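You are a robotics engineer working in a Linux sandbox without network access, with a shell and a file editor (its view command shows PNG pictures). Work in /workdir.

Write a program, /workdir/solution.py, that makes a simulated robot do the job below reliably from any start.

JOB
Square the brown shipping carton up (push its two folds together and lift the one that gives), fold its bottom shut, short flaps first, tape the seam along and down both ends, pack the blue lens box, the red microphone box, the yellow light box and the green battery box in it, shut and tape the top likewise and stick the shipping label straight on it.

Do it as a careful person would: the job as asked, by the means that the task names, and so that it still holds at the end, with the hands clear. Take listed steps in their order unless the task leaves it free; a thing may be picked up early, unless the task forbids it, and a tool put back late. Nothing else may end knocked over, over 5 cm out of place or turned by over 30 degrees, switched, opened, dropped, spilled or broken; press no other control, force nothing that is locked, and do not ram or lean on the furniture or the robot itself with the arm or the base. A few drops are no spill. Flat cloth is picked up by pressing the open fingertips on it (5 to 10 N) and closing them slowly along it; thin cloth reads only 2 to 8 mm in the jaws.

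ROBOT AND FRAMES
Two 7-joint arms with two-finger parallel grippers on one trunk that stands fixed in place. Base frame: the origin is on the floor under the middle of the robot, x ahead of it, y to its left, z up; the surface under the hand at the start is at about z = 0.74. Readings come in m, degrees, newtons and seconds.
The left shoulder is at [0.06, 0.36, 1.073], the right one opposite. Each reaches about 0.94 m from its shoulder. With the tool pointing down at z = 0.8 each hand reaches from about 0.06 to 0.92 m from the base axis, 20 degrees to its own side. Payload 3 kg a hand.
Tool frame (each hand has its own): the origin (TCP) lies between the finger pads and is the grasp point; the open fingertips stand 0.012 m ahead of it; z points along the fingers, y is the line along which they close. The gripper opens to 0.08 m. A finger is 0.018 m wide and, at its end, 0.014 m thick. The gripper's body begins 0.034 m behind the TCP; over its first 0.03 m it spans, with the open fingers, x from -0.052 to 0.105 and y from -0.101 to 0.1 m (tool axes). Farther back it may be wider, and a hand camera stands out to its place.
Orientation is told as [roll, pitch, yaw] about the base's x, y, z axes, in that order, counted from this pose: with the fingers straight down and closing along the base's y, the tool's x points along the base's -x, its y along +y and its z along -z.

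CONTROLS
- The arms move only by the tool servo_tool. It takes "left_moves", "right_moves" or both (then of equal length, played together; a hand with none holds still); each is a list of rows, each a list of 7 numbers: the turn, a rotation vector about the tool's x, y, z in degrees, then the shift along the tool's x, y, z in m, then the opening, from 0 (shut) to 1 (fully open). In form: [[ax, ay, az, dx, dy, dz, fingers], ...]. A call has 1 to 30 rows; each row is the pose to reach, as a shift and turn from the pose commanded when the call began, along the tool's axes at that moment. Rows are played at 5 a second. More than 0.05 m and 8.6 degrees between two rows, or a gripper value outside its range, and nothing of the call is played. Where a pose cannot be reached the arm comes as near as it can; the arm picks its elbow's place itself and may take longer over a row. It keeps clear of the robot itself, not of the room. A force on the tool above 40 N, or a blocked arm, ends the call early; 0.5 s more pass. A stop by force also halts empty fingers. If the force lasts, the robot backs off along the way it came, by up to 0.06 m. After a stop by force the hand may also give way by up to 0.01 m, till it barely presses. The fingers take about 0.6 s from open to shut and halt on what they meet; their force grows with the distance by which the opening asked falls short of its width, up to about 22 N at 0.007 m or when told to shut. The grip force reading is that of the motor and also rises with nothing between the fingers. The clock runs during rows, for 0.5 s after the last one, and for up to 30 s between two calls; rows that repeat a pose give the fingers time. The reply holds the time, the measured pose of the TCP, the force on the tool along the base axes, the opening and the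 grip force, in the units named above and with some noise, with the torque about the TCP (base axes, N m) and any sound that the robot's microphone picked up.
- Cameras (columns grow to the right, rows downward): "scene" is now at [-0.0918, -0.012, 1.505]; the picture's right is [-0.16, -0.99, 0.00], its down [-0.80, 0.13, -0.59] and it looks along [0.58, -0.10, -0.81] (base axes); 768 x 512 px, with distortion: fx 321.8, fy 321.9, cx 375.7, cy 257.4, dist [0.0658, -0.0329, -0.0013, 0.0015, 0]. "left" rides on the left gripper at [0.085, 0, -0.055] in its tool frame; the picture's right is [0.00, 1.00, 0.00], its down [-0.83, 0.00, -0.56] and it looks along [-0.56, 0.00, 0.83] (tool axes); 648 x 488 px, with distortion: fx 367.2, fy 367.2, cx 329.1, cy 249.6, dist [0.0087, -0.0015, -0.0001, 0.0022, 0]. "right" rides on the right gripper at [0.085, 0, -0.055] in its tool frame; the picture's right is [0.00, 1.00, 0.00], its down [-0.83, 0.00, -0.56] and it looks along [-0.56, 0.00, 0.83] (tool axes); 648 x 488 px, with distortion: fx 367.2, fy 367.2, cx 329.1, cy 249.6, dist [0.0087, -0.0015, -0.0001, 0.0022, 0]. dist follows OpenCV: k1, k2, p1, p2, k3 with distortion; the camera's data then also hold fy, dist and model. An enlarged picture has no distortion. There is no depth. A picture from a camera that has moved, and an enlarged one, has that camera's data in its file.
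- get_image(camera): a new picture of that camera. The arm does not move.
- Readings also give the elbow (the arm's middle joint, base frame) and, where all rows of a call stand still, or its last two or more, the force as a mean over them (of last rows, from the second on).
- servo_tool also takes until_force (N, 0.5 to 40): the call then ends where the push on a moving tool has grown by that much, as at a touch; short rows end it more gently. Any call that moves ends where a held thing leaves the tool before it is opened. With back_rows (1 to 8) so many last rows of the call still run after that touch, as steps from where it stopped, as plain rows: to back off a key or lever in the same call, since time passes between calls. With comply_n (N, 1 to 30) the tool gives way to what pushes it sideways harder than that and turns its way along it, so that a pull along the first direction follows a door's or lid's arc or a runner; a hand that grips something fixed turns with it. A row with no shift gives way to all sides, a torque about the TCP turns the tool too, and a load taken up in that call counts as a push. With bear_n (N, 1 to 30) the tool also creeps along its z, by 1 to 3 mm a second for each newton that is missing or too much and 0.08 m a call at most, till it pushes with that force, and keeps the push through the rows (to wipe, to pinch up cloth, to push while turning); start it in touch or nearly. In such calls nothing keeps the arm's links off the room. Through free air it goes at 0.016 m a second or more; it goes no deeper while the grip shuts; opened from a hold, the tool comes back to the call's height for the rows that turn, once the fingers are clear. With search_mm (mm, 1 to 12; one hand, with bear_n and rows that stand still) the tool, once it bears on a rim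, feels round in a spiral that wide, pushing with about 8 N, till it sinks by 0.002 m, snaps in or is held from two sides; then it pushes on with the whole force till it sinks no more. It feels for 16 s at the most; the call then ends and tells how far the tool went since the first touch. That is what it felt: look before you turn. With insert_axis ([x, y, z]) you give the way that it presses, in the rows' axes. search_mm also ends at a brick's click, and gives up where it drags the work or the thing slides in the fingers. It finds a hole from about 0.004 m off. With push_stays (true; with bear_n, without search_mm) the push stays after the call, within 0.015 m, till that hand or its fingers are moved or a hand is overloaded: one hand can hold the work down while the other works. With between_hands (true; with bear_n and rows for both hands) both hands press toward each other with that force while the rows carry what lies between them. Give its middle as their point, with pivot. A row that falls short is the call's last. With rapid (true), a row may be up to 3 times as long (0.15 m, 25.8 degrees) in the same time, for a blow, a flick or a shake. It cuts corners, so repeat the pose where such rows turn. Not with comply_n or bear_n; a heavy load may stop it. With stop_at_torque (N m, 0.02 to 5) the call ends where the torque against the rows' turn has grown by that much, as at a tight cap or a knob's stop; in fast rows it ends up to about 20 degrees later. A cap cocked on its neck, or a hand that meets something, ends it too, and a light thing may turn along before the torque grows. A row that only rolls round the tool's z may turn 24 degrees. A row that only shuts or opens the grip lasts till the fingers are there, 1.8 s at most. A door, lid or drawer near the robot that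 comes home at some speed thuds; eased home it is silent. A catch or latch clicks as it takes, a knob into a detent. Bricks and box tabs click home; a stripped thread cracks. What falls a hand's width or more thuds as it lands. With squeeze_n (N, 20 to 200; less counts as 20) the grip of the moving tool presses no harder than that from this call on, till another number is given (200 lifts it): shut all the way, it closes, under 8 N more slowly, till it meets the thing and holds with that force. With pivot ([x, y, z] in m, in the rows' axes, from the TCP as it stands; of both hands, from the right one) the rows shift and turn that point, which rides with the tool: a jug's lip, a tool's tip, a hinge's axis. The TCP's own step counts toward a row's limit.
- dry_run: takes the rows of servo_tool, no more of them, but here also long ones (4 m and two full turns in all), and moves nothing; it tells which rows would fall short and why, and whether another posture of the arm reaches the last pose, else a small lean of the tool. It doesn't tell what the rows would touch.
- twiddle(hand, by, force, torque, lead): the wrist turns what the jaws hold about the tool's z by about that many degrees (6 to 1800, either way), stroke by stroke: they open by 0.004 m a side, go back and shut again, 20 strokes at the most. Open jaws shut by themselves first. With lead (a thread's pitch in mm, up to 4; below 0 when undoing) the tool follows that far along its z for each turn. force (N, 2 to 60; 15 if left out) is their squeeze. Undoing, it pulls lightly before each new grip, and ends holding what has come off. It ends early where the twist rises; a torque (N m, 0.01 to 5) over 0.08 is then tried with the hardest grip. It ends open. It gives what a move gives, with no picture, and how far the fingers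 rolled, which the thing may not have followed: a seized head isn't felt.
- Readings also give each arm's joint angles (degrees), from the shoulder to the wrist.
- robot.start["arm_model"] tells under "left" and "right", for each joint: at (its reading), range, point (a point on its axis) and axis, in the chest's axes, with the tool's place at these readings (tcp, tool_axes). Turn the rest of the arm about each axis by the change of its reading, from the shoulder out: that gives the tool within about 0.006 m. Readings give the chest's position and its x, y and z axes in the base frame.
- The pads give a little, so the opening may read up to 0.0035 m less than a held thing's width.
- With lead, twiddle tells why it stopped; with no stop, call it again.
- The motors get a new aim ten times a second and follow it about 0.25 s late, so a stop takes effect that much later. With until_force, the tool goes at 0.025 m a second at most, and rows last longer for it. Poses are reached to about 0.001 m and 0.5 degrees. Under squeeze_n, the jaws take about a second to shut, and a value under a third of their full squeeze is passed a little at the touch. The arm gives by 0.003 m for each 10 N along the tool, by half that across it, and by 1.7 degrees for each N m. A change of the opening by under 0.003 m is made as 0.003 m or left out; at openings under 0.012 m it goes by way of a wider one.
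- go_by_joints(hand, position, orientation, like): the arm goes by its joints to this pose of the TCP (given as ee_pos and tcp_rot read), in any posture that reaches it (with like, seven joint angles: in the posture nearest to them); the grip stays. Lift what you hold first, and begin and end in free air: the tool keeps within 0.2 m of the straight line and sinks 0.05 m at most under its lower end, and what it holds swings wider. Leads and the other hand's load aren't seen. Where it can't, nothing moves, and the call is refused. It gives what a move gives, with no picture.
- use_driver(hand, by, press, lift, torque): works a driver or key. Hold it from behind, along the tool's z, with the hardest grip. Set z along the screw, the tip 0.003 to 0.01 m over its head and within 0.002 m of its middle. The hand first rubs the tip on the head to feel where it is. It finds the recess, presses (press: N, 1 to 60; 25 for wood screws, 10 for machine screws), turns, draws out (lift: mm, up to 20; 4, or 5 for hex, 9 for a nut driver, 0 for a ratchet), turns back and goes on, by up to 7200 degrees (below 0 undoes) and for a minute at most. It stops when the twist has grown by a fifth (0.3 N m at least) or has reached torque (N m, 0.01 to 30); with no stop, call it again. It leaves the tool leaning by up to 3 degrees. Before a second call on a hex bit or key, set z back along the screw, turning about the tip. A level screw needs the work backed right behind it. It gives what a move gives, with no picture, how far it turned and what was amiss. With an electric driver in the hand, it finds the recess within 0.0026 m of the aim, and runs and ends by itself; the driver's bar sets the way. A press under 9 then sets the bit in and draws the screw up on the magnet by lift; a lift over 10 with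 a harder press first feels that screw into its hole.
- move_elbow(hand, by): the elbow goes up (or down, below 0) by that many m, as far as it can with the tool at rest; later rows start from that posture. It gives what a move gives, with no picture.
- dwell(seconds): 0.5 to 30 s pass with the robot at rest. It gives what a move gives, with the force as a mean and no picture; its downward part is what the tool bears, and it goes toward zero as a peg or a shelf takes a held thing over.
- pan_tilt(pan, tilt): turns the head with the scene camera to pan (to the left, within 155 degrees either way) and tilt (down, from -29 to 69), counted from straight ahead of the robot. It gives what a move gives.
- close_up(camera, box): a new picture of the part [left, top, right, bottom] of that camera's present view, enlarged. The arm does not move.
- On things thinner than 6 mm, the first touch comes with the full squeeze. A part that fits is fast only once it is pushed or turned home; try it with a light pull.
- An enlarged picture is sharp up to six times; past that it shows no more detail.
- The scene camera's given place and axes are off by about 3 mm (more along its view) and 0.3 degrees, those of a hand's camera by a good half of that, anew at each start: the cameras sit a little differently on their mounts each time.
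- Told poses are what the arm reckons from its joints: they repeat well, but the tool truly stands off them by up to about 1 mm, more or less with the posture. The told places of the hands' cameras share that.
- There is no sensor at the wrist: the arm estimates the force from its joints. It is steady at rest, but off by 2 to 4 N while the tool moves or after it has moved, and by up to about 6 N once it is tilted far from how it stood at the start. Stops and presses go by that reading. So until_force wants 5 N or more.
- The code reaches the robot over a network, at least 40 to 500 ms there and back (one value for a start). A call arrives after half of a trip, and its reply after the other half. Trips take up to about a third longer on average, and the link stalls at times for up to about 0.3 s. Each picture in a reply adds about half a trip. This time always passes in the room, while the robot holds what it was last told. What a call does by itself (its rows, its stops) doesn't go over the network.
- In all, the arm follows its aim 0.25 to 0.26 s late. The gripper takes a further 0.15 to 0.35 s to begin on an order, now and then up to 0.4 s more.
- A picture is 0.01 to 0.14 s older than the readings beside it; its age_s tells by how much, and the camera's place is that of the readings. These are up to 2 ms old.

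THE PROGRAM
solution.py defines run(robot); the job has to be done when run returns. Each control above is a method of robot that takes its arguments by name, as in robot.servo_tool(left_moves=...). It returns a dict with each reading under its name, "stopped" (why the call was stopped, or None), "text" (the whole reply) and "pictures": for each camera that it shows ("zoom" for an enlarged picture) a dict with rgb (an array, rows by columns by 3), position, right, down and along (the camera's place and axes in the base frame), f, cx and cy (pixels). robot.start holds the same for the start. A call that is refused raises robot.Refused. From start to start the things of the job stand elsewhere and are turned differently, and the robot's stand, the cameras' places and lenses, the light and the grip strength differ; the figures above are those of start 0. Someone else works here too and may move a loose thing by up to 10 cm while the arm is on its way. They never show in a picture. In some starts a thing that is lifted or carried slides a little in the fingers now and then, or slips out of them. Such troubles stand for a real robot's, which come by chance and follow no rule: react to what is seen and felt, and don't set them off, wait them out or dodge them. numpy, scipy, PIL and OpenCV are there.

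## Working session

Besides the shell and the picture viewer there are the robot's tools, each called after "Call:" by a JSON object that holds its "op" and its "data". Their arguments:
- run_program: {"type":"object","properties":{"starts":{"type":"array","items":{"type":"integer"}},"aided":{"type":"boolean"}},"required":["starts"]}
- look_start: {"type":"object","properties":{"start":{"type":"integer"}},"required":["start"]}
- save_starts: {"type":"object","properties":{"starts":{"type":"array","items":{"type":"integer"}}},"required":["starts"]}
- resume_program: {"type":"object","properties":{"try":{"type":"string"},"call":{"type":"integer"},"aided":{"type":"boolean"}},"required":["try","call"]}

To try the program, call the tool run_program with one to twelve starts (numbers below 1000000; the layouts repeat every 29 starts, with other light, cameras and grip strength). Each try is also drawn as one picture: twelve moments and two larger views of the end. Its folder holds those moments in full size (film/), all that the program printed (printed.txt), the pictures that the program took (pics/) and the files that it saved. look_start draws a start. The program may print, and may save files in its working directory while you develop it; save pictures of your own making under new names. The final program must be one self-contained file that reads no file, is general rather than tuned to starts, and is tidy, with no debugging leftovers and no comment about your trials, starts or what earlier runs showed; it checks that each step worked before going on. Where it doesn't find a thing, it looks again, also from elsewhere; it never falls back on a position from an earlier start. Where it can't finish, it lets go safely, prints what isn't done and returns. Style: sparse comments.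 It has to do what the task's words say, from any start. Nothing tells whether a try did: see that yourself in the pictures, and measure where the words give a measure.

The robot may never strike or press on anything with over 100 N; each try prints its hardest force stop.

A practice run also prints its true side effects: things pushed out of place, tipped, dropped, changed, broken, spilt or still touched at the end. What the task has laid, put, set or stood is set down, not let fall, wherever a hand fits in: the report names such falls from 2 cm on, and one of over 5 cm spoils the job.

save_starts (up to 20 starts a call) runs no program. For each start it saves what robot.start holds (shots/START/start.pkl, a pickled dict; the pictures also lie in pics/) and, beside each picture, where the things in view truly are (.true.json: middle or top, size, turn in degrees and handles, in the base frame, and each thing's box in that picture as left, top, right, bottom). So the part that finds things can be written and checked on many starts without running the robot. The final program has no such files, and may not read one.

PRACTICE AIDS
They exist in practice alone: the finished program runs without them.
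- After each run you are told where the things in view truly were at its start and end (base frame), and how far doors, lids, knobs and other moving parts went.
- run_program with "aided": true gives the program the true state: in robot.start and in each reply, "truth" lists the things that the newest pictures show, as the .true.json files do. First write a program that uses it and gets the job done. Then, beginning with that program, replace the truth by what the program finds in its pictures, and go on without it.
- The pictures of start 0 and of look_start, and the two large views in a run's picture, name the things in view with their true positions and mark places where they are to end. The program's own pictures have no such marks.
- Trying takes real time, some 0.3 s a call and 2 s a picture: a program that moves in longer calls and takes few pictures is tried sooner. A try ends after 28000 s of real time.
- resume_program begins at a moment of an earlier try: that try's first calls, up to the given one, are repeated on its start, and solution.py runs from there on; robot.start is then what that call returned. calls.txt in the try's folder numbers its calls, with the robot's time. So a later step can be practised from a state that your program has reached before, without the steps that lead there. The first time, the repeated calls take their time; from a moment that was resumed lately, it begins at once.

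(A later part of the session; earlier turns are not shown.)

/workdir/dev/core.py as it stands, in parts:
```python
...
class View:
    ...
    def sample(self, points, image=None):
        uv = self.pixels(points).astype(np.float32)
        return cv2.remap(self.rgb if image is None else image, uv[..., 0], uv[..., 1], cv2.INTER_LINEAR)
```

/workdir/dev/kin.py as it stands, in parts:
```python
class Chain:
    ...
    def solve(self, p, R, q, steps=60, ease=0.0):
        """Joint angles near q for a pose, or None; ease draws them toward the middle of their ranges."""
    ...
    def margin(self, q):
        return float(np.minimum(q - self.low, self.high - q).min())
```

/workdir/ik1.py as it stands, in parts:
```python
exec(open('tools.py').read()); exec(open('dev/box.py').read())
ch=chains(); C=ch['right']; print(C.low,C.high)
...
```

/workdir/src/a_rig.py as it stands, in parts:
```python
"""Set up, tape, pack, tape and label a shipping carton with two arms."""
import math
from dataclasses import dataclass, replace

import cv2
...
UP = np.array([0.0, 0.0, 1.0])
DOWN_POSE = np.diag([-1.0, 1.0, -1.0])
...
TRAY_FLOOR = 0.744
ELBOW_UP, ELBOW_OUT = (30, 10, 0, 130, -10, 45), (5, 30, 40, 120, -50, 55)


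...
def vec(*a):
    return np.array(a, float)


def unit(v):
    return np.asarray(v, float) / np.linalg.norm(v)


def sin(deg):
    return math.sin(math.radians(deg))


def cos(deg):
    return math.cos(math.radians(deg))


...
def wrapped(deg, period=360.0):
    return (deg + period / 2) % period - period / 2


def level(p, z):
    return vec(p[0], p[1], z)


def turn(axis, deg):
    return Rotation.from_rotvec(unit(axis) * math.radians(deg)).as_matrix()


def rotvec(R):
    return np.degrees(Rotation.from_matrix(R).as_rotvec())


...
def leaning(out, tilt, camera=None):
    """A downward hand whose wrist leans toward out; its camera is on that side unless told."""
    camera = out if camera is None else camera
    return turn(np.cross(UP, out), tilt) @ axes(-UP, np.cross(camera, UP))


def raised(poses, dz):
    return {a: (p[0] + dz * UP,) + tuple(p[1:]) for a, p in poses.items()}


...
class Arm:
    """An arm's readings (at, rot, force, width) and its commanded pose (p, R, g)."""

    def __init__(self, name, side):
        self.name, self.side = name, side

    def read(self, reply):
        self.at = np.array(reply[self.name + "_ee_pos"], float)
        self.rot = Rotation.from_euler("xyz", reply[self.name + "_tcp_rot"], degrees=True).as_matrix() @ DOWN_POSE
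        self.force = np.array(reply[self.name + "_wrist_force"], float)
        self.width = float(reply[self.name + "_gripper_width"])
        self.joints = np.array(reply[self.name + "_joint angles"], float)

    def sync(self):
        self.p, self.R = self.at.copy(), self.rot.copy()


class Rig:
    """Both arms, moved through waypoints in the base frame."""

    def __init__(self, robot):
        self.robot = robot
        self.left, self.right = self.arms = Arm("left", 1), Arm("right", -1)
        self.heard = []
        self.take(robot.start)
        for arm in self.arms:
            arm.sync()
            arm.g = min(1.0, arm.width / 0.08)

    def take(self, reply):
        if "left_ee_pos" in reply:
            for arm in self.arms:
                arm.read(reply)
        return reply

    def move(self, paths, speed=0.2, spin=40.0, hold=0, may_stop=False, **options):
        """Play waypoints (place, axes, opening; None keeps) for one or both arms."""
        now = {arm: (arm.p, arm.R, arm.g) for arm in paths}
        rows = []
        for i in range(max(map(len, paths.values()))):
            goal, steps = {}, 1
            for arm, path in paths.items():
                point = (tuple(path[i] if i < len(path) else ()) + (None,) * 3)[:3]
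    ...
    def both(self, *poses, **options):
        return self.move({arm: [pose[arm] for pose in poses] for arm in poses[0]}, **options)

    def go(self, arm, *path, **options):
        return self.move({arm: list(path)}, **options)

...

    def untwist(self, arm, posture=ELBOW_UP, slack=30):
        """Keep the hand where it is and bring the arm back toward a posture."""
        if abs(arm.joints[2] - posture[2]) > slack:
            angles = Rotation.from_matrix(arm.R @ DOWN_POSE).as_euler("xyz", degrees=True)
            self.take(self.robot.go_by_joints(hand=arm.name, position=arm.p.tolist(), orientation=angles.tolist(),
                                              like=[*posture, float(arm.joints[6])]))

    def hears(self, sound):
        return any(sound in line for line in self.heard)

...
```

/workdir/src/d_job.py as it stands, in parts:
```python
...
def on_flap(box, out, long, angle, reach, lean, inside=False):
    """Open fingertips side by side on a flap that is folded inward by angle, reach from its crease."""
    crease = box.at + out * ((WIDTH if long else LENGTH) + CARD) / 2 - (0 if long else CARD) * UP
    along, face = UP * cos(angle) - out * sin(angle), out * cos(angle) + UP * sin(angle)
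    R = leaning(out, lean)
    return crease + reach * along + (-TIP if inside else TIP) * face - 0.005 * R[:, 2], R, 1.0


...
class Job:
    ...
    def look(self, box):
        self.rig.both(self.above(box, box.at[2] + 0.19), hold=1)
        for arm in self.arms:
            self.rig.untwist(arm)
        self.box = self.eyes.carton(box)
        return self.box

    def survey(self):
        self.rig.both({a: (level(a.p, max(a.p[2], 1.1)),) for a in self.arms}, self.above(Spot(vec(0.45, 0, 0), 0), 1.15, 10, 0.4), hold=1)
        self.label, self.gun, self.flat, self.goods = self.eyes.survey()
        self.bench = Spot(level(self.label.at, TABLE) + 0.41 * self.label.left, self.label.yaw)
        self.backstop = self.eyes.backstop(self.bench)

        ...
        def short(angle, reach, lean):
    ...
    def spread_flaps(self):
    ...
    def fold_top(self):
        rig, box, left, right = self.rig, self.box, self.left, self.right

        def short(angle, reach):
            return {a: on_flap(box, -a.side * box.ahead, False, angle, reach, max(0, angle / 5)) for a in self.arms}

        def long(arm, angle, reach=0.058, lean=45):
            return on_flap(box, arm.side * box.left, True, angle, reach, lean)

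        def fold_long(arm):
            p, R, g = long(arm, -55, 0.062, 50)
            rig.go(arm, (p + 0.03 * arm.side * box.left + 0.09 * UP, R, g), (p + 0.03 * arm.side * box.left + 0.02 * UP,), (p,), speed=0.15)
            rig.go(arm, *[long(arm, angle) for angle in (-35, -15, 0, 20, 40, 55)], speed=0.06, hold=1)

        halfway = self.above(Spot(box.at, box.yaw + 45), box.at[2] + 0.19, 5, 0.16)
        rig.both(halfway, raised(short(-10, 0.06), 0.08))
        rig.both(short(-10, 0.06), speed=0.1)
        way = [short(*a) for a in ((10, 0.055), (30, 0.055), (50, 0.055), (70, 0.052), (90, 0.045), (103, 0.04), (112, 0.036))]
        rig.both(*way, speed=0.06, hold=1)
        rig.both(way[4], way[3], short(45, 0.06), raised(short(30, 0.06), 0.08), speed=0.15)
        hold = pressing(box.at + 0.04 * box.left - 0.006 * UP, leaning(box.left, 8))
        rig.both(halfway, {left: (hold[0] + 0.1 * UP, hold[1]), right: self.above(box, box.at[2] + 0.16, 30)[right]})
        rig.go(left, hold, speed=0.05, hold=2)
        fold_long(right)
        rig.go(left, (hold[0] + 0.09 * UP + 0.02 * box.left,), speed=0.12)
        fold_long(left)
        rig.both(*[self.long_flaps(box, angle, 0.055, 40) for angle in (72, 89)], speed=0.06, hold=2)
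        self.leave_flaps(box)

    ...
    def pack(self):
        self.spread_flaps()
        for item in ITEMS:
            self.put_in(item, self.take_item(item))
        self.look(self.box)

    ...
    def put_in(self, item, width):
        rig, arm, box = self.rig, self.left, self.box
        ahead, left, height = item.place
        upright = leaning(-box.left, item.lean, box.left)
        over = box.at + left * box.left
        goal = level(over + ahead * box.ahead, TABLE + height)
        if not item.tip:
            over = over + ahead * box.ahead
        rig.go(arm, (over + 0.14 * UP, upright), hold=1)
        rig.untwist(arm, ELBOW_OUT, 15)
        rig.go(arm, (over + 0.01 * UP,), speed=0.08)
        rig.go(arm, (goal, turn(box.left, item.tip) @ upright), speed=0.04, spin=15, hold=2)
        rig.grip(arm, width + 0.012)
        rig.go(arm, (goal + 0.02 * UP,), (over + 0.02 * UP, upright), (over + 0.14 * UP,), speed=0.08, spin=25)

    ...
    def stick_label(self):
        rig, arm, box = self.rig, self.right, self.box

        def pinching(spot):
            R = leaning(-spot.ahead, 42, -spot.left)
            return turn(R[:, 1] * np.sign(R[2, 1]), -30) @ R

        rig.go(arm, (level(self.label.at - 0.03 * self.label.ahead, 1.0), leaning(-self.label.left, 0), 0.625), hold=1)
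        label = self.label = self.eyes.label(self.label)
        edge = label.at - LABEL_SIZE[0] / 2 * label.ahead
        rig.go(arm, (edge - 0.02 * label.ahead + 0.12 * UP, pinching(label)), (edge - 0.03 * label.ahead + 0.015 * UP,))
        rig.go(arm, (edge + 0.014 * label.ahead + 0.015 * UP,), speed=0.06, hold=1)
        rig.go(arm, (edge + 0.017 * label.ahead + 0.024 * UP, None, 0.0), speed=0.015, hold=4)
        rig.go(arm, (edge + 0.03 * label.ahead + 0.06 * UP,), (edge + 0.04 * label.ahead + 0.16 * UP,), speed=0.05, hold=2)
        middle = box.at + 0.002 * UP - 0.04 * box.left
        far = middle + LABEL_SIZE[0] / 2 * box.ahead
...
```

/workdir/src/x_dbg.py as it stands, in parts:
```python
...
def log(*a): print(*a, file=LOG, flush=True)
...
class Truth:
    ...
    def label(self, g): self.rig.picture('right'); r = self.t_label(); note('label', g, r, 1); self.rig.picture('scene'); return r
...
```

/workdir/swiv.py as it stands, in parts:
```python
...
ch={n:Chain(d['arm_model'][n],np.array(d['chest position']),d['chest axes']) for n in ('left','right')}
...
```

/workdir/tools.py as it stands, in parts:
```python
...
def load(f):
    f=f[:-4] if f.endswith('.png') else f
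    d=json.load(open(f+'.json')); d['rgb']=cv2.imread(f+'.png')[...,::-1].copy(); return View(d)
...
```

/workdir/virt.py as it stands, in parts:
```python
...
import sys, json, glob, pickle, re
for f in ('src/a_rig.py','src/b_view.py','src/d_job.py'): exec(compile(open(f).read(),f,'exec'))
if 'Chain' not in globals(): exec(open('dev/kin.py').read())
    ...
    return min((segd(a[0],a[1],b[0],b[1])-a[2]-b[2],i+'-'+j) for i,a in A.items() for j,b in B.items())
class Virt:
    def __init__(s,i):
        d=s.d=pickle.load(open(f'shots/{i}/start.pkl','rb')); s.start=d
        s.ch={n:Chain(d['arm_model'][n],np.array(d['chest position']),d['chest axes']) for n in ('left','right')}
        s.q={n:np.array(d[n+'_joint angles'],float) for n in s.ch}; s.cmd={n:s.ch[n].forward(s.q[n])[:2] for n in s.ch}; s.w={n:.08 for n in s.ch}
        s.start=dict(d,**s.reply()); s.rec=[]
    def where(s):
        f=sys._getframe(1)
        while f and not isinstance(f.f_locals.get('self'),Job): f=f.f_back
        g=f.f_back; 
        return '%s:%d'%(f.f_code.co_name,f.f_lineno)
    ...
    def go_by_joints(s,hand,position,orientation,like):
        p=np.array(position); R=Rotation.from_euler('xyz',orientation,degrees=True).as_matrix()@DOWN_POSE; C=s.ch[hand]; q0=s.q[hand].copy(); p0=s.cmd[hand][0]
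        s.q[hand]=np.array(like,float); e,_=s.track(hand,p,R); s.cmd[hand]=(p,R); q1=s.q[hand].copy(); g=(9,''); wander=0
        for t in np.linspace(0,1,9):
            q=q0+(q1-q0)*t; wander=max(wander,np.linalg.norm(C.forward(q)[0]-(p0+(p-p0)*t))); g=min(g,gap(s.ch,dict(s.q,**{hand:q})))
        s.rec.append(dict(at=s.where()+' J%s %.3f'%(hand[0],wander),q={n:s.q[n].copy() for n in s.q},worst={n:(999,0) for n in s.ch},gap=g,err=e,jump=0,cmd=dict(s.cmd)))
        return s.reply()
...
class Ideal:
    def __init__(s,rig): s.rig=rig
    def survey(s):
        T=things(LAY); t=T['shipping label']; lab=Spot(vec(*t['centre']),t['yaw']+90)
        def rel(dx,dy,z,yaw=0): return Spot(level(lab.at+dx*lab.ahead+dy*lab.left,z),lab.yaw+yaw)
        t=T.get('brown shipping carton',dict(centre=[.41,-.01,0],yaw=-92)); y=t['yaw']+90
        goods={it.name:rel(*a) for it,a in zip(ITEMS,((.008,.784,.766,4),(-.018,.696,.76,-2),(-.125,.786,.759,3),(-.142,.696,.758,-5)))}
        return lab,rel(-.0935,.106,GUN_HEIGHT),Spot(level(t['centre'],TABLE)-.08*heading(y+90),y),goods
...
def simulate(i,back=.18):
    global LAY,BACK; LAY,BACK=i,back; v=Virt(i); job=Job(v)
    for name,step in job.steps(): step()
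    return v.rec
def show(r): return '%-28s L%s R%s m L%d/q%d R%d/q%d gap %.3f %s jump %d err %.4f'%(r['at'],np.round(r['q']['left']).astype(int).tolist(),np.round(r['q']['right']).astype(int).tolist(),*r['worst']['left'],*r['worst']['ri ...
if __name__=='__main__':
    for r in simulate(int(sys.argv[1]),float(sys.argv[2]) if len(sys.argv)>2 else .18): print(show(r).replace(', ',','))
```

```bash
cd /workdir && python3 - <<'E'
s=open('src/a_rig.py').read()
s=s.replace('''ELBOW_UP, ELBOW_OUT = (30, 10, 0, 130, -10, 45), (5, 30, 40, 120, -50, 55)
''','')
s=s.replace('''    def __init__(self, name, side):
        self.name, self.side = name, side
''','''    def __init__(self, name, side, start):
        self.name, self.side = name, side
        self.model = {key: np.array(value, float) for key, value in start["arm_model"][name].items()}
        self.chest, self.chest_axes = np.array(start["chest position"]), np.array(start["chest axes"]).T
''')
s=s.replace('''        self.p, self.R = self.at.copy(), self.rot.copy()

''','''        self.p, self.R = self.at.copy(), self.rot.copy()

    def forward(self, joints):
        """The tool's place and axes at these joint angles, and its Jacobian."""
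        R, t, points, spins = self.chest_axes, self.chest, [], []
        for point, axis, change in zip(self.model["point"], self.model["axis"], joints - self.model["at"]):
            points.append(R @ point + t)
            spins.append(R @ unit(axis))
            R = R @ turn(axis, change)
            t = points[-1] - R @ point
        at = R @ self.model["tcp"] + t
        return at, R @ self.model["tool_axes"].T, np.hstack([np.cross(spins, at - np.array(points)), spins]).T

    def posture(self, twist):
        """The joint angles for the present pose with the upper arm twisted so far, or None."""
        q, free = self.joints.copy(), [0, 1, 3, 4, 5, 6]
        q[:3] = wrapped(q[0] + q[2] - twist), q[1] * cos(q[2] - twist), twist
        for _ in range(60):
            at, rot, J = self.forward(q)
            error = np.concatenate([self.p - at, np.radians(rotvec(self.R @ rot.T))])
            if np.linalg.norm(error) < 5e-4:
                return q
            step = J[:, free].T @ np.linalg.solve(J[:, free] @ J[:, free].T + 1e-5 * np.eye(6), error)
            q[free] += np.degrees(step) * min(1.0, 0.3 / np.abs(step).max())
            q = np.clip(q, *(self.model["range"] + (2, -2)).T)
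        return None

''')
s=s.replace('Arm("left", 1), Arm("right", -1)','Arm("left", 1, robot.start), Arm("right", -1, robot.start)')
a=s.index('    def untwist'); b=s.index('    def hears')
s=s[:a]+'''    def set_elbow(self, arm, twist=0.0):
        """Keep the hand's pose and bring the elbow up (0) or outward."""
        like = arm.posture(twist) if abs(arm.joints[2] - twist) > 15 else None
        if like is not None:
            angles = Rotation.from_matrix(arm.R @ DOWN_POSE).as_euler("xyz", degrees=True)
            with suppress(self.robot.Refused):
                self.take(self.robot.go_by_joints(hand=arm.name, position=arm.p.tolist(), orientation=angles.tolist(), like=like.tolist()))

'''+s[b:]
s=s.replace('import math\n','import math\nfrom contextlib import suppress\n')
open('src/a_rig.py','w').write(s)

s=open('src/d_job.py').read()
s=s.replace("self.rig.untwist(arm)","self.rig.set_elbow(arm)").replace("rig.untwist(arm, ELBOW_OUT, 15)","rig.set_elbow(arm, 35)")
s=s.replace('''            return {a: on_flap(box, -a.side * box.ahead, False, angle, reach, max(0, angle / 5)) for a in self.arms}
''','''            return {left: on_flap(box, -box.ahead, False, angle, reach, max(0, angle / 14)),
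                    right: on_flap(box, box.ahead, False, angle, reach, 20 + angle / 10)}
''')
s=s.replace('''        rig.both(halfway, raised(short(-10, 0.06), 0.08))
''','''        rig.both(halfway)
        rig.set_elbow(right, 30)
        rig.both(raised(short(-10, 0.06), 0.08))
        rig.set_elbow(left)
''')
s=s.replace('''        self.spread_flaps()
''','''        self.spread_flaps()
        self.park(self.right)
''')
s=s.replace('''    def survey(self):
''','''    def park(self, arm):
        self.rig.go(arm, (arm.p + 0.13 * arm.side * self.box.left + 0.03 * UP,))

    def survey(self):
''')
s=s.replace('''        rig.go(arm, (level(self.label.at - 0.03''','''        self.park(self.left)
        rig.go(arm, (level(self.label.at - 0.03''')
open('src/d_job.py','w').write(s)
s=open('virt.py').read()
s=s.replace("class Virt:\n","class Virt:\n    Refused=KeyError\n")
s=s.replace('''if __name__=='__main__':
''','''def flagged(a):
    return ['%d %.2f '%a+show(r).replace(', ',',') for r in simulate(*a) if min(w[0] for w in r['worst'].values())<MM or r['gap'][0]<GG or r['err']>.001 or r['jump']>25 or ' J' in r['at'] and float(r['at'].split()[-1])>.03]
MM,GG=3,.02
import warnings; warnings.simplefilter('ignore')
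if __name__=='__main__' and sys.argv[1]=='all':
    from multiprocessing import Pool
    with Pool(4) as P:
        for L in P.map(flagged,[(i,b) for i in (0,1,5,6,8,10,12,16,20,21,23,24) for b in (.14,.24)]):
            for l in L: print(l)
elif __name__=='__main__':
''')
open('virt.py','w').write(s)
E
nproc; time python3 virt.py all > v/t.txt; wc -l v/t.txt; awk '{print $3}' v/t.txt | sort | uniq -c | sort -rn | head -30
```

```text
2
421 v/t.txt
     34 look:39
     25 tape:301
     22 fold_bottom:146
     20 tape:306
     20 take_by_walls:217
     19 tape:303
     17 tape:297
     14 tape:300
     14 stick_label:369
     14 fold_bottom:147
     12 look:37
     11 return_gun:261
     10 square_up:95
     10 return_gun:264
     10 fold_bottom:144
      8 square_up:100
      7 stick_label:372
      6 take_by_walls:219
      6 take_by_walls:218
      6 stick_label:387
      6 stick_label:386
      6 stick_label:371
      6 stick_label:370
      6 stand_up:119
      6 fold_top:192
      6 fold_top:191
      6 fold_top:188
      6 carry_to:225
      5 stick_label:379
      5 fold_top:189
real	0m52.972s
user	1m26.515s
sys	0m0.465s
```

```bash
cd /workdir && grep -v ' err 0.000' v/t.txt | sed 's/  */ /g' | awk '{k=$3; c[k]++; if(c[k]<=2) print}' | cut -c1-170 | head -50; echo; grep -c ' err 0.000' v/t.txt;  grep  ' err 0.000' v/t.txt | sed 's/  */ /g' | awk '{k=$3; c[k]++; if(c[k]<=1) print}' | cut -c1-170 | head -40
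```

```text
0 0.14 stand_up:119 L[45,27,-48,110,83,126,-47] R[-11,-48,5,173,102,82,-41] m L49/q2 R1/q4 gap 0.420 hand-hand jump 10 err 0.0624
0 0.14 look:37 L[49,-40,-14,155,0,47,-25] R[-6,-6,15,119,21,74,-116] m L19/q4 R1/q4 gap 0.315 j7-fore2 jump 8 err 0.0025
0 0.14 take_by_walls:217 L[143,-44,-114,165,2,-32,-56] R[14,20,-5,126,54,67,-146] m L1/q6 R47/q4 gap 0.295 hand-hand jump 29 err 0.0624
0 0.14 take_by_walls:218 L[148,-43,-116,162,1,-32,-53] R[15,19,-4,128,56,66,-145] m L1/q6 R46/q4 gap 0.253 hand-hand jump 2 err 0.0605
0 0.14 take_by_walls:219 L[152,-42,-118,160,0,-32,-50] R[16,19,-3,129,57,65,-145] m L1/q6 R45/q4 gap 0.228 hand-hand jump 0 err 0.0574
0 0.14 carry_to:225 L[105,-55,-105,162,-29,6,-67] R[26,3,7,150,96,40,-144] m L1/q6 R24/q4 gap 0.228 hand-hand jump 4 err 0.0485
0 0.14 tape:300 L[28,-7,5,155,70,32,-119] R[15,-52,53,173,151,73,12] m L999/q0 R1/q4 gap 0.090 fore2-hand jump 3 err 0.0128
0 0.14 tape:301 L[28,-7,5,155,70,32,-119] R[58,-21,9,173,155,68,-41] m L999/q0 R1/q4 gap 0.115 wrist-hand jump 3 err 0.0330
0 0.14 tape:303 L[28,-7,5,155,70,32,-119] R[60,-24,-1,172,145,63,-23] m L999/q0 R1/q4 gap 0.135 wrist-hand jump 2 err 0.0234
0 0.14 tape:306 L[28,-7,5,155,70,32,-119] R[65,-42,-5,164,133,41,11] m L999/q0 R1/q4 gap 0.106 fore2-hand jump 3 err 0.0084
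0 0.14 tape:297 L[50,-2,-17,154,75,29,-126] R[-13,10,39,137,108,71,30] m L1/q4 R999/q0 gap 0.037 hand-hand jump 23 err 0.0032
0 0.14 tape:300 L[51,8,-16,149,90,30,-137] R[19,-27,42,173,149,78,-14] m L999/q0 R1/q4 gap 0.085 wrist-hand jump 4 err 0.0317
0 0.14 tape:301 L[51,8,-16,149,90,30,-137] R[58,1,3,173,151,87,-53] m L999/q0 R1/q4 gap 0.118 wrist-hand jump 3 err 0.0530
0 0.14 tape:303 L[51,8,-16,149,90,30,-137] R[55,-5,-1,173,143,80,-33] m L999/q0 R1/q4 gap 0.147 wrist-hand jump 2 err 0.0167
0 0.14 tape:306 L[51,8,-16,149,90,30,-137] R[62,-34,-8,171,135,53,0] m L999/q0 R1/q4 gap 0.116 wrist-hand jump 3 err 0.0244
0 0.14 stick_label:369 L[18,-38,-23,155,7,61,-93] R[-103,-61,117,173,-3,-32,-36] m L999/q0 R1/q4 gap 0.328 fore2-fore jump 30 err 0.0634
0 0.14 stick_label:370 L[18,-38,-23,155,7,61,-93] R[-108,-57,117,170,0,-32,-44] m L999/q0 R1/q4 gap 0.336 fore2-fore jump 2 err 0.0739
0 0.14 stick_label:371 L[18,-38,-23,155,7,61,-93] R[-108,-54,116,170,0,-32,-46] m L999/q0 R1/q6 gap 0.346 fore2-fore jump 0 err 0.0589
0 0.14 stick_label:372 L[18,-38,-23,155,7,61,-93] R[-73,-39,71,171,-5,-15,-65] m L999/q0 R1/q6 gap 0.350 fore2-fore jump 3 err 0.0434
0 0.14 stick_label:379 L[18,-38,-23,155,7,61,-93] R[-35,-57,94,138,11,47,-29] m L999/q0 R1/q4 gap 0.173 fore2-j7 jump 6 err 0.0038
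0 0.24 stand_up:119 L[45,27,-48,110,83,126,-47] R[-11,-48,5,173,102,82,-41] m L49/q2 R1/q4 gap 0.420 hand-hand jump 10 err 0.0624
0 0.24 look:37 L[49,-40,-14,155,0,47,-25] R[-6,-6,15,119,21,74,-116] m L19/q4 R1/q4 gap 0.315 j7-fore2 jump 8 err 0.0025
0 0.24 take_by_walls:217 L[143,-44,-114,165,2,-32,-56] R[14,20,-5,126,54,67,-146] m L1/q6 R47/q4 gap 0.295 hand-hand jump 29 err 0.0624
0 0.24 take_by_walls:218 L[148,-43,-116,162,1,-32,-53] R[15,19,-4,128,56,66,-145] m L1/q6 R46/q4 gap 0.253 hand-hand jump 2 err 0.0605
0 0.24 take_by_walls:219 L[152,-42,-118,160,0,-32,-50] R[16,19,-3,129,57,65,-145] m L1/q6 R45/q4 gap 0.228 hand-hand jump 0 err 0.0574
0 0.24 carry_to:225 L[119,-57,-108,149,-25,8,-67] R[21,9,2,142,85,45,-140] m L1/q6 R32/q4 gap 0.228 hand-hand jump 4 err 0.0485
0 0.24 stick_label:369 L[18,-23,-16,144,16,58,-96] R[-103,-61,117,173,-3,-32,-36] m L999/q0 R1/q4 gap 0.308 fore2-fore jump 28 err 0.0635
0 0.24 stick_label:370 L[18,-23,-16,144,16,58,-96] R[-108,-57,117,170,0,-32,-44] m L999/q0 R1/q4 gap 0.311 fore2-fore jump 2 err 0.0739
0 0.24 stick_label:371 L[18,-23,-16,144,16,58,-96] R[-108,-54,116,170,0,-32,-46] m L999/q0 R1/q6 gap 0.317 fore2-fore jump 0 err 0.0589
0 0.24 stick_label:372 L[18,-23,-16,144,16,58,-96] R[-73,-39,71,171,-5,-15,-65] m L999/q0 R1/q6 gap 0.322 fore2-fore jump 3 err 0.0434
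1 0.14 square_up:87 L[-1,-41,8,170,20,52,-98] R[69,-21,-27,156,-4,36,-45] m L1/q4 R17/q4 gap 0.107 fore2-fore2 jump 23 err 0.0051
1 0.14 square_up:95 L[8,8,0,173,7,0,-88] R[72,16,-25,152,4,19,-46] m L1/q4 R17/q4 gap 0.222 fore2-fore2 jump 18 err 0.0228
1 0.14 square_up:99 L[19,0,-9,173,-1,7,-79] R[70,23,-20,148,9,17,-47] m L1/q4 R26/q4 gap 0.182 fore2-fore2 jump 2 err 0.0092
1 0.14 square_up:100 L[23,-22,-19,173,7,24,-91] R[54,-1,-8,158,24,17,-67] m L1/q4 R15/q4 gap 0.213 fore2-fore2 jump 5 err 0.0332
1 0.14 stand_up:112 L[44,-18,-52,157,43,49,-129] R[54,-4,-23,149,79,37,-127] m L1/q4 R16/q4 gap 0.252 fore2-fore2 jump 7 err 0.0100
1 0.14 tape:297 L[-20,-27,34,160,64,57,-122] R[-9,7,48,128,115,60,38] m L1/q4 R999/q0 gap 0.037 hand-hand jump 12 err 0.0442
1 0.14 take_item:333 L[-30,-25,36,173,-29,29,-65] R[33,-36,-16,156,12,53,-77] m L1/q4 R999/q0 gap 0.226 fore2-fore2 jump 7 err 0.0094
1 0.14 take_item:338 L[-18,-41,26,172,-16,46,-81] R[33,-36,-16,156,12,53,-77] m L1/q4 R999/q0 gap 0.410 fore2-fore2 jump 22 err 0.0111
1 0.14 tape:289 L[-27,-91,58,173,66,75,-22] R[-7,30,42,103,95,53,64] m L1/q4 R32/q4 gap 0.214 hand-hand jump 5 err 0.0226
1 0.24 square_up:87 L[-1,-41,8,170,20,52,-98] R[69,-21,-27,156,-4,36,-45] m L1/q4 R17/q4 gap 0.107 fore2-fore2 jump 23 err 0.0051
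1 0.24 square_up:95 L[8,8,0,173,7,0,-88] R[72,16,-25,152,4,19,-46] m L1/q4 R17/q4 gap 0.222 fore2-fore2 jump 18 err 0.0228
1 0.24 square_up:99 L[19,0,-9,173,-1,7,-79] R[70,23,-20,148,9,17,-47] m L1/q4 R26/q4 gap 0.182 fore2-fore2 jump 2 err 0.0092
1 0.24 square_up:100 L[23,-22,-19,173,7,24,-91] R[54,-1,-8,158,24,17,-67] m L1/q4 R15/q4 gap 0.213 fore2-fore2 jump 5 err 0.0332
1 0.24 stand_up:112 L[44,-18,-52,157,43,49,-129] R[54,-4,-23,149,79,37,-127] m L1/q4 R16/q4 gap 0.252 fore2-fore2 jump 7 err 0.0100
1 0.24 take_item:338 L[-10,-38,17,171,-24,48,-75] R[20,-21,-6,144,22,54,-88] m L1/q4 R999/q0 gap 0.398 j7-fore2 jump 14 err 0.0020
6 0.14 fold_bottom:144 L[28,31,9,102,-6,48,-24] R[-3,-17,44,163,23,32,-97] m L60/q2 R1/q4 gap 0.066 hand-hand jump 11 err 0.0083
6 0.24 fold_bottom:144 L[28,31,9,102,-6,48,-24] R[-3,-17,44,163,23,32,-97] m L60/q2 R1/q4 gap 0.066 hand-hand jump 11 err 0.0083
8 0.14 tape:289 L[-17,-70,49,173,52,55,-13] R[-7,32,42,100,93,54,65] m L1/q4 R33/q4 gap 0.216 hand-hand jump 5 err 0.0122
8 0.14 return_gun:261 L[-49,-44,46,153,51,76,-124] R[9,30,20,123,160,-30,-136] m L999/q0 R1/q5 gap 0.186 fore2-cam jump 27 err 0.3112
8 0.14 return_gun:264 L[-49,-44,46,153,51,76,-124] R[-40,14,72,114,163,-32,-142] m L999/q0 R1/q5 gap 0.302 fore2-hand jump 12 err 0.1994

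209
0 0.14 square_up:95 L[44,13,-7,161,14,7,-69] R[24,7,-7,166,-36,12,-36] m L10/q4 R2/q4 gap 0.258 fore2-fore2 jump 18 err 0.0001
0 0.14 square_up:100 L[54,-9,-21,165,16,19,-74] R[-18,-20,50,170,55,29,-108] m L9/q4 R3/q4 gap 0.208 fore2-fore2 jump 27 err 0.0002
0 0.14 fold_bottom:144 L[54,27,-22,110,14,45,-38] R[7,-14,38,161,17,31,-87] m L64/q4 R1/q4 gap 0.064 fore2-j7 jump 8 err 0.0002
0 0.14 fold_bottom:146 L[41,30,-13,98,31,73,-49] R[13,-16,37,172,16,-5,-82] m L66/q2 R1/q4 gap 0.082 hand-hand jump 13 err 0.0002
0 0.14 fold_bottom:147 L[49,17,-20,95,6,69,-35] R[23,-41,18,152,13,68,-85] m L71/q2 R1/q4 gap 0.097 hand-hand jump 13 err 0.0001
0 0.14 look:39 Jl 0.036 L[13,-36,0,149,22,64,-86] R[10,-33,12,146,29,62,-82] m L999/q0 R999/q0 gap 0.299 fore2-fore2 jump 0 err 0.0001
0 0.14 take_gun:257 L[13,-36,0,149,22,64,-86] R[-31,-43,29,152,21,69,-15] m L999/q0 R7/q4 gap 0.387 fore2-fore2 jump 27 err 0.0001
0 0.14 tape:297 L[25,-17,3,157,58,38,-109] R[-26,-1,53,136,111,72,41] m L2/q4 R999/q0 gap 0.037 hand-hand jump 11 err 0.0001
0 0.14 return_gun:261 L[11,-36,2,149,23,65,-87] R[41,6,-35,165,20,10,-11] m L999/q0 R6/q4 gap 0.230 fore2-hand jump 27 err 0.0001
0 0.14 return_gun:264 L[11,-36,2,149,23,65,-87] R[36,-41,-34,157,-25,61,23] m L999/q0 R7/q4 gap 0.451 fore2-fore2 jump 32 err 0.0001
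0 0.14 fold_top:188 Jl 0.038 L[58,-18,0,153,0,45,58] R[6,30,35,95,-5,75,-139] m L999/q0 R999/q0 gap 0.105 j7-fore2 jump 0 err 0.0000
0 0.24 tape:300 L[37,4,-6,141,66,33,-115] R[-2,-45,46,172,134,86,8] m L999/q0 R1/q4 gap 0.091 fore2-hand jump 2 err 0.0000
0 0.24 tape:306 L[37,4,-6,141,66,33,-115] R[54,-40,-12,163,115,50,19] m L999/q0 R1/q4 gap 0.106 fore2-hand jump 4 err 0.0000
0 0.24 tape:303 L[33,17,1,136,79,29,-128] R[18,-3,17,170,125,83,-29] m L999/q0 R2/q4 gap 0.142 wrist-hand jump 2 err 0.0001
0 0.24 stick_label:379 L[18,-23,-16,144,16,58,-96] R[-46,-55,95,138,9,38,-34] m L999/q0 R2/q4 gap 0.172 fore2-j7 jump 5 err 0.0000
1 0.14 square_up:96 L[6,17,3,170,7,-7,-88] R[69,22,-20,150,9,15,-49] m L2/q4 R22/q4 gap 0.215 fore2-fore2 jump 3 err 0.0000
1 0.14 square_up:98 L[11,11,2,171,9,-3,-86] R[70,23,-20,147,9,17,-47] m L2/q4 R26/q4 gap 0.181 fore2-fore2 jump 0 err 0.0001
1 0.14 take_item:335 L[-64,3,60,166,-76,31,-26] R[33,-36,-16,156,12,53,-77] m L2/q4 R999/q0 gap 0.431 j7-hand jump 29 err 0.0000
1 0.14 fold_top:194 L[71,-21,-45,157,-14,35,-52] R[8,-20,27,152,56,41,-97] m L2/q4 R21/q4 gap 0.079 j7-fore2 jump 9 err 0.0000
1 0.14 fold_top:197 L[72,-23,-50,159,-18,34,-51] R[23,15,28,134,98,22,-135] m L14/q4 R999/q0 gap 0.082 j7-hand jump 29 err 0.0001
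1 0.14 tape:290 L[-21,-89,86,162,87,70,-3] R[-7,30,42,103,95,53,64] m L2/q4 R999/q0 gap 0.186 hand-hand jump 6 err 0.0000
1 0.14 tape:307 L[-66,-64,55,153,63,95,-135] R[11,-31,55,159,152,66,15] m L15/q4 R999/q0 gap -0.000 fore-cam jump 7 err 0.0000
1 0.24 take_item:333 L[-17,-22,20,173,-41,33,-58] R[20,-21,-6,144,22,54,-88] m L1/q4 R999/q0 gap 0.220 fore2-fore2 jump 7 err 0.0001
5 0.14 take_by_walls:217 L[45,13,-14,139,122,31,-146] R[10,34,-2,104,50,73,-138] m L25/q4 R65/q2 gap 0.301 hand-hand jump 27 err 0.0001
5 0.14 stick_label:369 L[10,-5,-8,127,23,59,-99] R[40,42,-50,116,-118,6,47] m L999/q0 R28/q6 gap 0.406 fore2-fore jump 29 err 0.0001
8 0.14 square_up:87 L[11,-37,-5,168,9,48,-89] R[76,-22,-37,155,-8,37,-43] m L2/q4 R19/q4 gap 0.098 fore2-fore2 jump 8 err 0.0001
8 0.14 stand_up:112 L[55,-18,-61,154,42,47,-127] R[64,-3,-36,147,77,38,-127] m L2/q4 R17/q4 gap 0.252 fore2-fore2 jump 7 err 0.0000
8 0.14 tape:301 L[-49,13,70,155,70,22,-137] R[-1,23,62,159,149,71,-67] m L999/q0 R2/q5 gap 0.134 wrist-hand jump 6 err 0.0001
8 0.14 stick_label:372 L[-7,-29,-12,149,15,67,-113] R[95,24,-63,138,121,-32,-170] m L999/q0 R1/q6 gap 0.338 elbow-fore jump 8 err 0.0008
8 0.24 look:37 L[53,-27,-49,145,-1,51,-84] R[16,-8,13,137,28,45,-80] m L24/q4 R37/q4 gap 0.134 fore2-fore2 jump 25 err 0.0002
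12 0.14 take_item:336 L[-18,32,15,138,24,-15,-208] R[16,-18,-9,141,21,56,-94] m L1/q7 R999/q0 gap 0.538 fore2-hand jump 2 err 0.0002
12 0.14 take_item:337 L[-18,32,15,138,24,-15,-208] R[16,-18,-9,141,21,56,-94] m L1/q7 R999/q0 gap 0.545 fore2-hand jump 0 err 0.0002
12 0.14 take_item:338 L[7,-1,-14,142,6,13,-189] R[16,-18,-9,141,21,56,-94] m L1/q7 R999/q0 gap 0.507 fore2-fore2 jump 6 err 0.0001
12 0.14 put_in:349 L[23,11,18,117,-23,71,-38] R[16,-18,-9,141,21,56,-94] m L28/q4 R999/q0 gap 0.144 j7-fore2 jump 27 err 0.0001
21 0.14 fold_top:191 L[45,22,-5,129,-8,23,47] R[21,65,13,49,3,94,-151] m L41/q4 R33/q2 gap 0.006 j7-fore2 jump 10 err 0.0002
21 0.14 fold_top:192 L[42,5,-1,126,-2,47,42] R[22,53,13,49,1,98,-149] m L46/q4 R40/q2 gap 0.005 j7-fore2 jump 9 err 0.0001
```

```bash
cd /workdir && cat > leaf.py <<'E'
exec(open('tools.py').read())
import glob
out={}
for i in range(29):
    T={}
    for f in glob.glob(f'shots/{i}/pics/*.true.json'):
        d=json.load(open(f)); d=d if isinstance(d,list) else d['things']; T.update({t['name']:t for t in d})
    lab=T['shipping label']; y=lab['yaw']+90; A=vec(np.cos(np.radians(y)),np.sin(np.radians(y)),0); L=vec(-A[1],A[0],0)
    b=vec(*lab['centre'][:2],.74)+.41*L
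    v=load(f'shots/{i}/pics/000_scene.png')
    xs, ys = np.arange(0.13, 0.4, 0.003), np.arange(-0.2, 0.2, 0.003)
    im=v.sample(b+xs[:,None,None]*A+ys[None,:,None]*L).astype(float)+3
    k=np.log(im[...,0]/im[...,2]); m=(k-np.median(k)>.35).sum(1)>2; m[:np.argmin(m)]=False
    d=xs[np.argmax(m)]-.025 if m.any() else -1
    t=T.get('carton leaflet'); out[i]=d
    print(i,'bench %.3f %.3f'%tuple(b[:2]),'back %.3f -> %.3f'%(d,b[0]+d), (np.round(np.subtract(t['centre'],b)[:2],3),t['yaw'],t['size']) if t else '')
json.dump(out,open('back.json','w'))
E
python3 leaf.py; grep backstop runs/04*/log.txt runs/039*/log.txt
```

```text
0 bench 0.506 -0.053 back 0.207 -> 0.713 
1 bench 0.500 0.113 back 0.174 -> 0.674 
2 bench 0.700 0.013 back 0.249 -> 0.949 
3 bench 0.662 -0.043 back 0.159 -> 0.821 
4 bench 0.504 0.003 back 0.219 -> 0.723 
5 bench 0.750 -0.037 back 0.189 -> 0.939 
6 bench 0.521 -0.089 back 0.222 -> 0.743 
7 bench 0.550 0.113 back 0.147 -> 0.697 (array([ 0.24 , -0.057]), -89.0, [0.42, 0.193, 0.265])
8 bench 0.516 0.107 back 0.213 -> 0.729 
9 bench 0.613 0.003 back 0.135 -> 0.748 
10 bench 0.512 -0.052 back 0.231 -> 0.743 (array([0.311, 0.088]), -82.0, [0.42, 0.193, 0.265])
11 bench 0.555 0.040 back 0.222 -> 0.777 
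12 bench 0.595 0.062 back 0.147 -> 0.742 
13 bench 0.701 -0.010 back 0.225 -> 0.926 
14 bench 0.500 0.063 back 0.231 -> 0.731 (array([0.313, 0.036]), -90.0, [0.42, 0.193, 0.265])
15 bench 0.561 0.000 back 0.165 -> 0.726 
16 bench 0.619 -0.049 back 0.159 -> 0.778 (array([0.268, 0.083]), -79.0, [0.42, 0.193, 0.265])
17 bench 0.603 0.041 back 0.168 -> 0.771 
18 bench 0.511 -0.008 back 0.135 -> 0.646 
19 bench 0.550 0.063 back 0.147 -> 0.697 
20 bench 0.544 -0.096 back 0.210 -> 0.754 
21 bench 0.702 0.003 back 0.171 -> 0.873 
22 bench 0.559 0.042 back 0.225 -> 0.784 (array([0.316, 0.125]), -81.0, [0.42, 0.193, 0.265])
23 bench 0.600 -0.087 back 0.156 -> 0.756 
24 bench 0.649 0.057 back 0.189 -> 0.838 
25 bench 0.700 0.013 back 0.237 -> 0.937 
26 bench 0.521 -0.037 back 0.171 -> 0.692 
27 bench 0.560 -0.003 back 0.162 -> 0.722 (array([ 0.251, -0.039]), -86.0, [0.42, 0.193, 0.265])
28 bench 0.508 0.012 back 0.198 -> 0.706 (array([0.302, 0.105]), -70.0, [0.42, 0.193, 0.265])
runs/041_start30/log.txt:backstop 0.17700000000000007
runs/041_start34/log.txt:backstop 0.2100000000000001
runs/041_start35/log.txt:backstop 0.2160000000000001
runs/041_start39/log.txt:backstop 0.2190000000000001
runs/041_start49/log.txt:backstop 0.2070000000000001
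runs/041_start50/log.txt:backstop 0.15900000000000006
runs/039_start30/log.txt:backstop 0.17700000000000007
runs/039_start34/log.txt:backstop 0.2100000000000001
```

```bash
cd /workdir && cat > lab_ik.py <<'E'
exec(open('swiv.py').read().split("if __name__")[0])
C=ch['right']; rng=np.random.default_rng(0)
def best(p,R):
    out=[]
    for k in range(10):
        q=C.solve(p,R,np.array([0,10,0,130,0,50,-45])+rng.uniform(-1,1,7)*[60,30,70,20,120,40,130],steps=80,ease=0.2)
        if q is not None and abs(q[2])<110: out.append(q)
    return max(out,key=C.margin) if out else None
for xl,yl in ((.49,-.46),(.5,-.3),(.5,-.38),(.75,-.45)):
    print(xl,yl)
    for cam in (-1,1):
      for psi in (-45,-30,0,30,45):
        R=leaning(vec(-1,0,0),42,vec(0,cam,0)); R=turn(R[:,1]*np.sign(R[2,1]),psi)@R
        s=''
        for p in (vec(xl-.085,yl,.84),vec(xl-.02,yl,.98)):
            q=best(p,R); s+=' %-44s'%('none' if q is None else '%s m%d'%(str(np.round(q).astype(int).tolist()).replace(' ',''),C.margin(q)))
        print('  cam',cam,'psi',psi,'wrist dy %.2f'%-R[1,2],s)
E
python3 lab_ik.py
```

```text
0.49 -0.46
  cam -1 psi -45 wrist dy 0.71  [32,4,-32,165,-117,51,41] m8                 [-37,-21,33,160,-94,33,9] m13               
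  cam -1 psi -30 wrist dy 0.50  [-66,0,56,165,-141,38,49] m8                 [-41,-21,26,158,-112,13,16] m15             
  cam -1 psi 0 wrist dy -0.00  [19,0,-36,162,153,25,102] m11                [39,-29,-73,155,-116,2,-15] m18             
  cam -1 psi 30 wrist dy -0.50  [-101,46,42,148,-118,-22,-49] m11            [-24,-16,-1,157,76,46,-188] m17             
  cam -1 psi 45 wrist dy -0.71  none                                         [42,-32,-73,154,45,41,-174] m20             
  cam 1 psi -45 wrist dy 0.71  [101,78,-51,155,132,5,42] m19                [-87,-65,76,149,-117,-17,-126] m15          
  cam 1 psi -30 wrist dy 0.50  [-35,0,25,165,-141,38,-131] m8               [-77,-45,90,154,123,2,4] m19                
  cam 1 psi 0 wrist dy -0.00  [-67,0,50,162,152,25,-77] m11                [37,-22,-68,150,-134,-4,-171] m23           
  cam 1 psi 30 wrist dy -0.50  [-55,4,25,161,94,45,-40] m13                 [-35,-16,9,157,78,48,-8] m17                
  cam 1 psi 45 wrist dy -0.71  [11,15,-48,154,82,71,-36] m19                [-63,-9,29,150,72,69,-11] m23               
0.5 -0.3
  cam -1 psi -45 wrist dy 0.71  [-14,12,44,157,-88,67,36] m17                [66,-13,-39,152,-79,68,10] m21              
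  cam -1 psi -30 wrist dy 0.50  [39,3,-17,162,-103,44,41] m11                [24,-17,-7,158,-83,43,7] m15                
  cam -1 psi 0 wrist dy -0.00  none                                         [15,-15,-17,154,-123,2,28] m20              
  cam -1 psi 30 wrist dy -0.50  [-110,76,58,159,-142,18,-30] m15             [75,-40,-94,152,-118,-7,-12] m22            
  cam -1 psi 45 wrist dy -0.71  [-91,57,45,164,-68,-18,-98] m9               [-3,-16,-2,159,91,48,-187] m15              
  cam 1 psi -45 wrist dy 0.71  [-28,16,57,157,-90,71,-144] m17              [-11,-13,36,153,-70,54,-174] m20            
  cam 1 psi -30 wrist dy 0.50  [103,47,-45,160,84,-17,84] m14               [48,-20,-29,158,-87,50,-172] m16            
  cam 1 psi 0 wrist dy -0.00  [-60,-56,108,164,153,31,5] m10               [5,-14,-6,152,-128,0,-144] m21              
  cam 1 psi 30 wrist dy -0.50  [-41,0,43,165,131,39,-46] m9                 [76,-39,-93,148,-133,-8,-173] m24           
  cam 1 psi 45 wrist dy -0.71  [-95,68,55,146,-152,-8,-191] m11             [5,-16,-9,159,90,46,-7] m15                 
0.5 -0.38
  cam -1 psi -45 wrist dy 0.71  [-79,-41,101,162,-85,18,40] m12              [31,-15,-18,158,-87,57,7] m16               
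  cam -1 psi -30 wrist dy 0.50  [47,0,-41,165,-121,41,45] m9                 [-27,-22,28,161,-90,22,6] m13               
  cam -1 psi 0 wrist dy -0.00  [69,-47,-103,165,-155,33,13] m8              [40,-24,-59,156,-120,6,5] m17               
  cam -1 psi 30 wrist dy -0.50  [-94,43,46,169,-53,-25,-108] m5              [-37,-21,26,160,91,45,-186] m14             
  cam -1 psi 45 wrist dy -0.71  [-89,53,40,143,-126,-27,-38] m5              [-57,-16,36,155,84,66,-189] m18             
  cam 1 psi -45 wrist dy 0.71  [92,21,-73,162,-93,37,-140] m12              [41,-17,-27,158,-88,60,-172] m16            
  cam 1 psi -30 wrist dy 0.50  [50,0,-43,165,-121,41,-135] m9               [107,33,-81,149,119,-17,12] m16             
  cam 1 psi 0 wrist dy -0.00  [-77,-41,99,166,153,36,-24] m7               [32,-19,-48,153,-131,1,-159] m21            
  cam 1 psi 30 wrist dy -0.50  [-88,4,73,164,111,39,-45] m10                [-29,-20,18,160,90,42,-6] m14               
  cam 1 psi 45 wrist dy -0.71  [-39,7,14,160,91,55,-37] m13                 [82,48,-107,156,100,100,-8] m18             
0.75 -0.45
  cam -1 psi -45 wrist dy 0.71  [38,38,-42,120,-90,27,21] m53                [-20,23,22,113,-92,51,-5] m61               
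  cam -1 psi -30 wrist dy 0.50  [11,29,-19,120,-115,22,29] m48               [-15,19,9,115,-89,28,-9] m59                
  cam -1 psi 0 wrist dy -0.00  [-70,52,54,119,-132,17,-3] m32               [20,22,-23,116,79,7,-165] m40               
  cam -1 psi 30 wrist dy -0.50  [-74,56,62,128,24,1,-161] m34                [-62,32,55,115,46,22,-159] m49              
  cam -1 psi 45 wrist dy -0.71  [-77,60,61,121,24,22,-165] m38               [-61,36,51,109,48,41,-164] m44              
  cam 1 psi -45 wrist dy 0.71  [37,38,-41,120,-91,27,-159] m49              [-15,22,16,113,-91,49,-185] m23             
  cam 1 psi -30 wrist dy 0.50  [-2,28,-5,121,-116,27,-155] m47              [63,58,-69,117,67,9,61] m40                 
  cam 1 psi 0 wrist dy -0.00  [39,39,-44,120,130,23,-23] m34               [40,28,-46,115,89,16,13] m49                
  cam 1 psi 30 wrist dy -0.50  [-32,30,19,120,88,31,-19] m53                [28,29,-48,112,90,56,5] m62                 
  cam 1 psi 45 wrist dy -0.71  [1,36,-23,115,91,67,-15] m58                 [-2,27,-19,106,80,65,4] m68                 
```

```bash
cd /workdir && cat > lab_ik.py <<'E'
exec(open('swiv.py').read().split("if __name__")[0])
C=ch['right']
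for xl,yl in ((.49,-.46),(.5,-.5),(.5,-.3),(.5,-.35),(.5,-.4),(.75,-.45)):
    print(xl,yl)
    for cam,psi,seed in ((1,45,[0,10,0,150,90,60,-30]),(1,55,[0,10,0,150,90,60,-30]),(1,65,[0,10,0,150,90,60,-30]),(-1,-45,[0,10,0,150,-90,60,30]),(-1,-55,[0,10,0,150,-90,60,30])):
        R=leaning(vec(-1,0,0),42,vec(0,cam,0)); R=turn(R[:,1]*np.sign(R[2,1]),psi)@R
        s=''
        for p in (vec(xl-.085,yl,.84),vec(xl-.02,yl,.98),vec(max(.42,min(.57,xl-.03))-.09,yl+.37,.88)):
            q=C.solve(p,R,seed,steps=100); s+=' %-42s'%('none' if q is None else '%s m%d'%(str(np.round(q).astype(int).tolist()).replace(' ',''),C.margin(q)))
        print('  ',cam,psi,s)
E
python3 lab_ik.py; cat dev/e17.py | sed -n 1,80p | grep -n -i 'label\|pinch' | head -30; ls runs/037_start25/pics | head -50 | tr '\n' ' '
```

```text
0.49 -0.46
   1 45  [-19,11,-19,155,79,64,-35] m19             [-17,-9,-17,151,68,63,-9] m23              [18,-3,19,162,154,39,-40] m10             
   1 55  [-21,17,-20,149,71,75,-34] m25             [-18,-2,-19,145,65,76,-11] m28             [15,-1,16,164,140,51,-36] m10             
   1 65  [-23,23,-20,142,65,85,-34] m31             [-20,6,-19,139,63,88,-13] m34              [11,4,13,163,128,63,-35] m10              
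   -1 -45  [0,4,0,165,-117,53,40] m8                  [-1,-18,-2,161,-98,44,7] m13               [32,17,29,136,-58,79,30] m37              
   -1 -55  [4,8,2,163,-105,63,38] m11                 [2,-13,1,159,-92,57,9] m15                 [34,24,28,129,-54,91,30] m44              
0.5 -0.5
   1 45  [-21,14,-21,149,75,67,-34] m25             [-18,-3,-19,145,66,67,-9] m29              [15,-5,15,165,145,42,-37] m9              
   1 55  [-23,21,-21,143,68,78,-33] m31             [-20,3,-20,139,63,80,-11] m35              [11,-2,12,166,131,54,-34] m8              
   1 65  [-25,27,-21,136,63,89,-32] m38             [-22,11,-21,132,62,92,-13] m41             [7,3,9,164,119,65,-34] m9                 
   -1 -45  [-4,5,-4,163,-126,50,41] m11               [-5,-15,-6,158,-105,40,8] m16              [29,13,27,142,-60,75,29] m31              
   -1 -55  [0,9,-2,161,-113,60,38] m12                [-1,-12,-2,157,-99,54,9] m17               [31,20,27,135,-56,87,29] m38              
0.5 -0.3
   1 45  [-4,5,-4,163,108,54,-39] m10               [-3,-16,-2,159,91,48,-7] m15               none                                      
   1 55  [-8,10,-6,160,97,64,-36] m13               [-6,-11,-5,156,85,61,-9] m17               [26,14,24,142,161,39,-45] m2              
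   1 65  [-10,16,-8,155,87,74,-36] m18              [-9,-4,-7,152,81,73,-11] m22               [23,16,23,144,149,50,-39] m15             
   -1 -45  [15,9,15,157,-85,61,35] m16                [13,-10,13,153,-73,59,8] m21               [43,38,30,104,-57,96,26] m60              
   -1 -55  [18,15,17,152,-77,72,34] m22               [15,-4,15,148,-70,72,10] m26               [46,45,28,94,-55,107,25] m54              
0.5 -0.35
   1 45  [-9,6,-9,162,98,57,-37] m12                [-8,-14,-7,157,83,52,-7] m16               none                                      
   1 55  [-12,11,-11,157,87,67,-35] m16             [-10,-9,-10,154,78,65,-9] m20              [23,10,22,149,155,43,-41] m8              
   1 65  [-14,18,-12,152,79,77,-35] m21             [-12,-2,-11,149,74,78,-11] m25             [20,12,21,151,143,54,-37] m20             
   -1 -45  [11,7,11,161,-94,58,37] m13                [9,-14,9,156,-80,54,7] m17                 [38,32,30,115,-57,91,28] m59              
   -1 -55  [14,12,13,156,-84,68,35] m17               [12,-8,11,152,-76,67,9] m21                [41,38,29,106,-54,102,27] m60             
0.5 -0.4
   1 45  [-14,8,-14,159,89,60,-36] m15              [-12,-12,-11,154,76,57,-8] m19             [22,4,22,153,162,35,-45] m1               
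   1 55  [-16,14,-15,154,79,70,-34] m20             [-14,-6,-14,150,72,70,-9] m24              [19,5,20,156,149,47,-38] m15              
   1 65  [-18,20,-16,148,72,81,-34] m26             [-16,2,-15,144,69,82,-12] m29              [16,8,18,156,137,58,-35] m17              
   -1 -45  [6,5,6,163,-104,55,38] m11                 [5,-15,4,159,-87,49,7] m15                 [35,25,30,125,-57,86,29] m49              
   -1 -55  [9,10,8,159,-93,65,36] m14                 [8,-10,7,155,-82,63,9] m18                 [37,32,29,117,-54,97,29] m57              
0.75 -0.45
   1 45  [-11,34,-10,115,86,61,-15] m58             [-10,26,-10,106,77,62,5] m68               [16,10,14,145,141,35,-35] m22             
   1 55  [-14,38,-10,109,82,73,-13] m60             [-13,31,-10,100,76,75,5] m68               [12,11,13,146,129,47,-30] m27             
   1 65  [-17,44,-10,102,78,84,-12] m55             [-16,37,-9,93,76,87,5] m62                 [9,15,11,146,119,58,-28] m28              
   -1 -45  [-1,30,1,121,-103,47,18] m52               [-2,21,1,113,-87,45,-5] m61                [28,25,24,123,-66,79,22] m50              
   -1 -55  [2,33,2,118,-96,59,16] m55                 [1,24,2,110,-86,58,-4] m64                 [30,32,23,116,-62,91,22] m58              
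6:        st(rig, tag, [R]); x = T(rig, 'shipping label'); print('    ', x and (x['centre'], x['yaw'], x['tilt'], x['foot_top_z']))
300_zoom.json 300_zoom.png 302_zoom.json 302_zoom.png 305_zoom.json 305_zoom.png 307_zoom.json 307_zoom.png 309_zoom.json 309_zoom.png 311_zoom.json 311_zoom.png 313_zoom.json 313_zoom.png 315_zoom.json 315_zoom.png 
```

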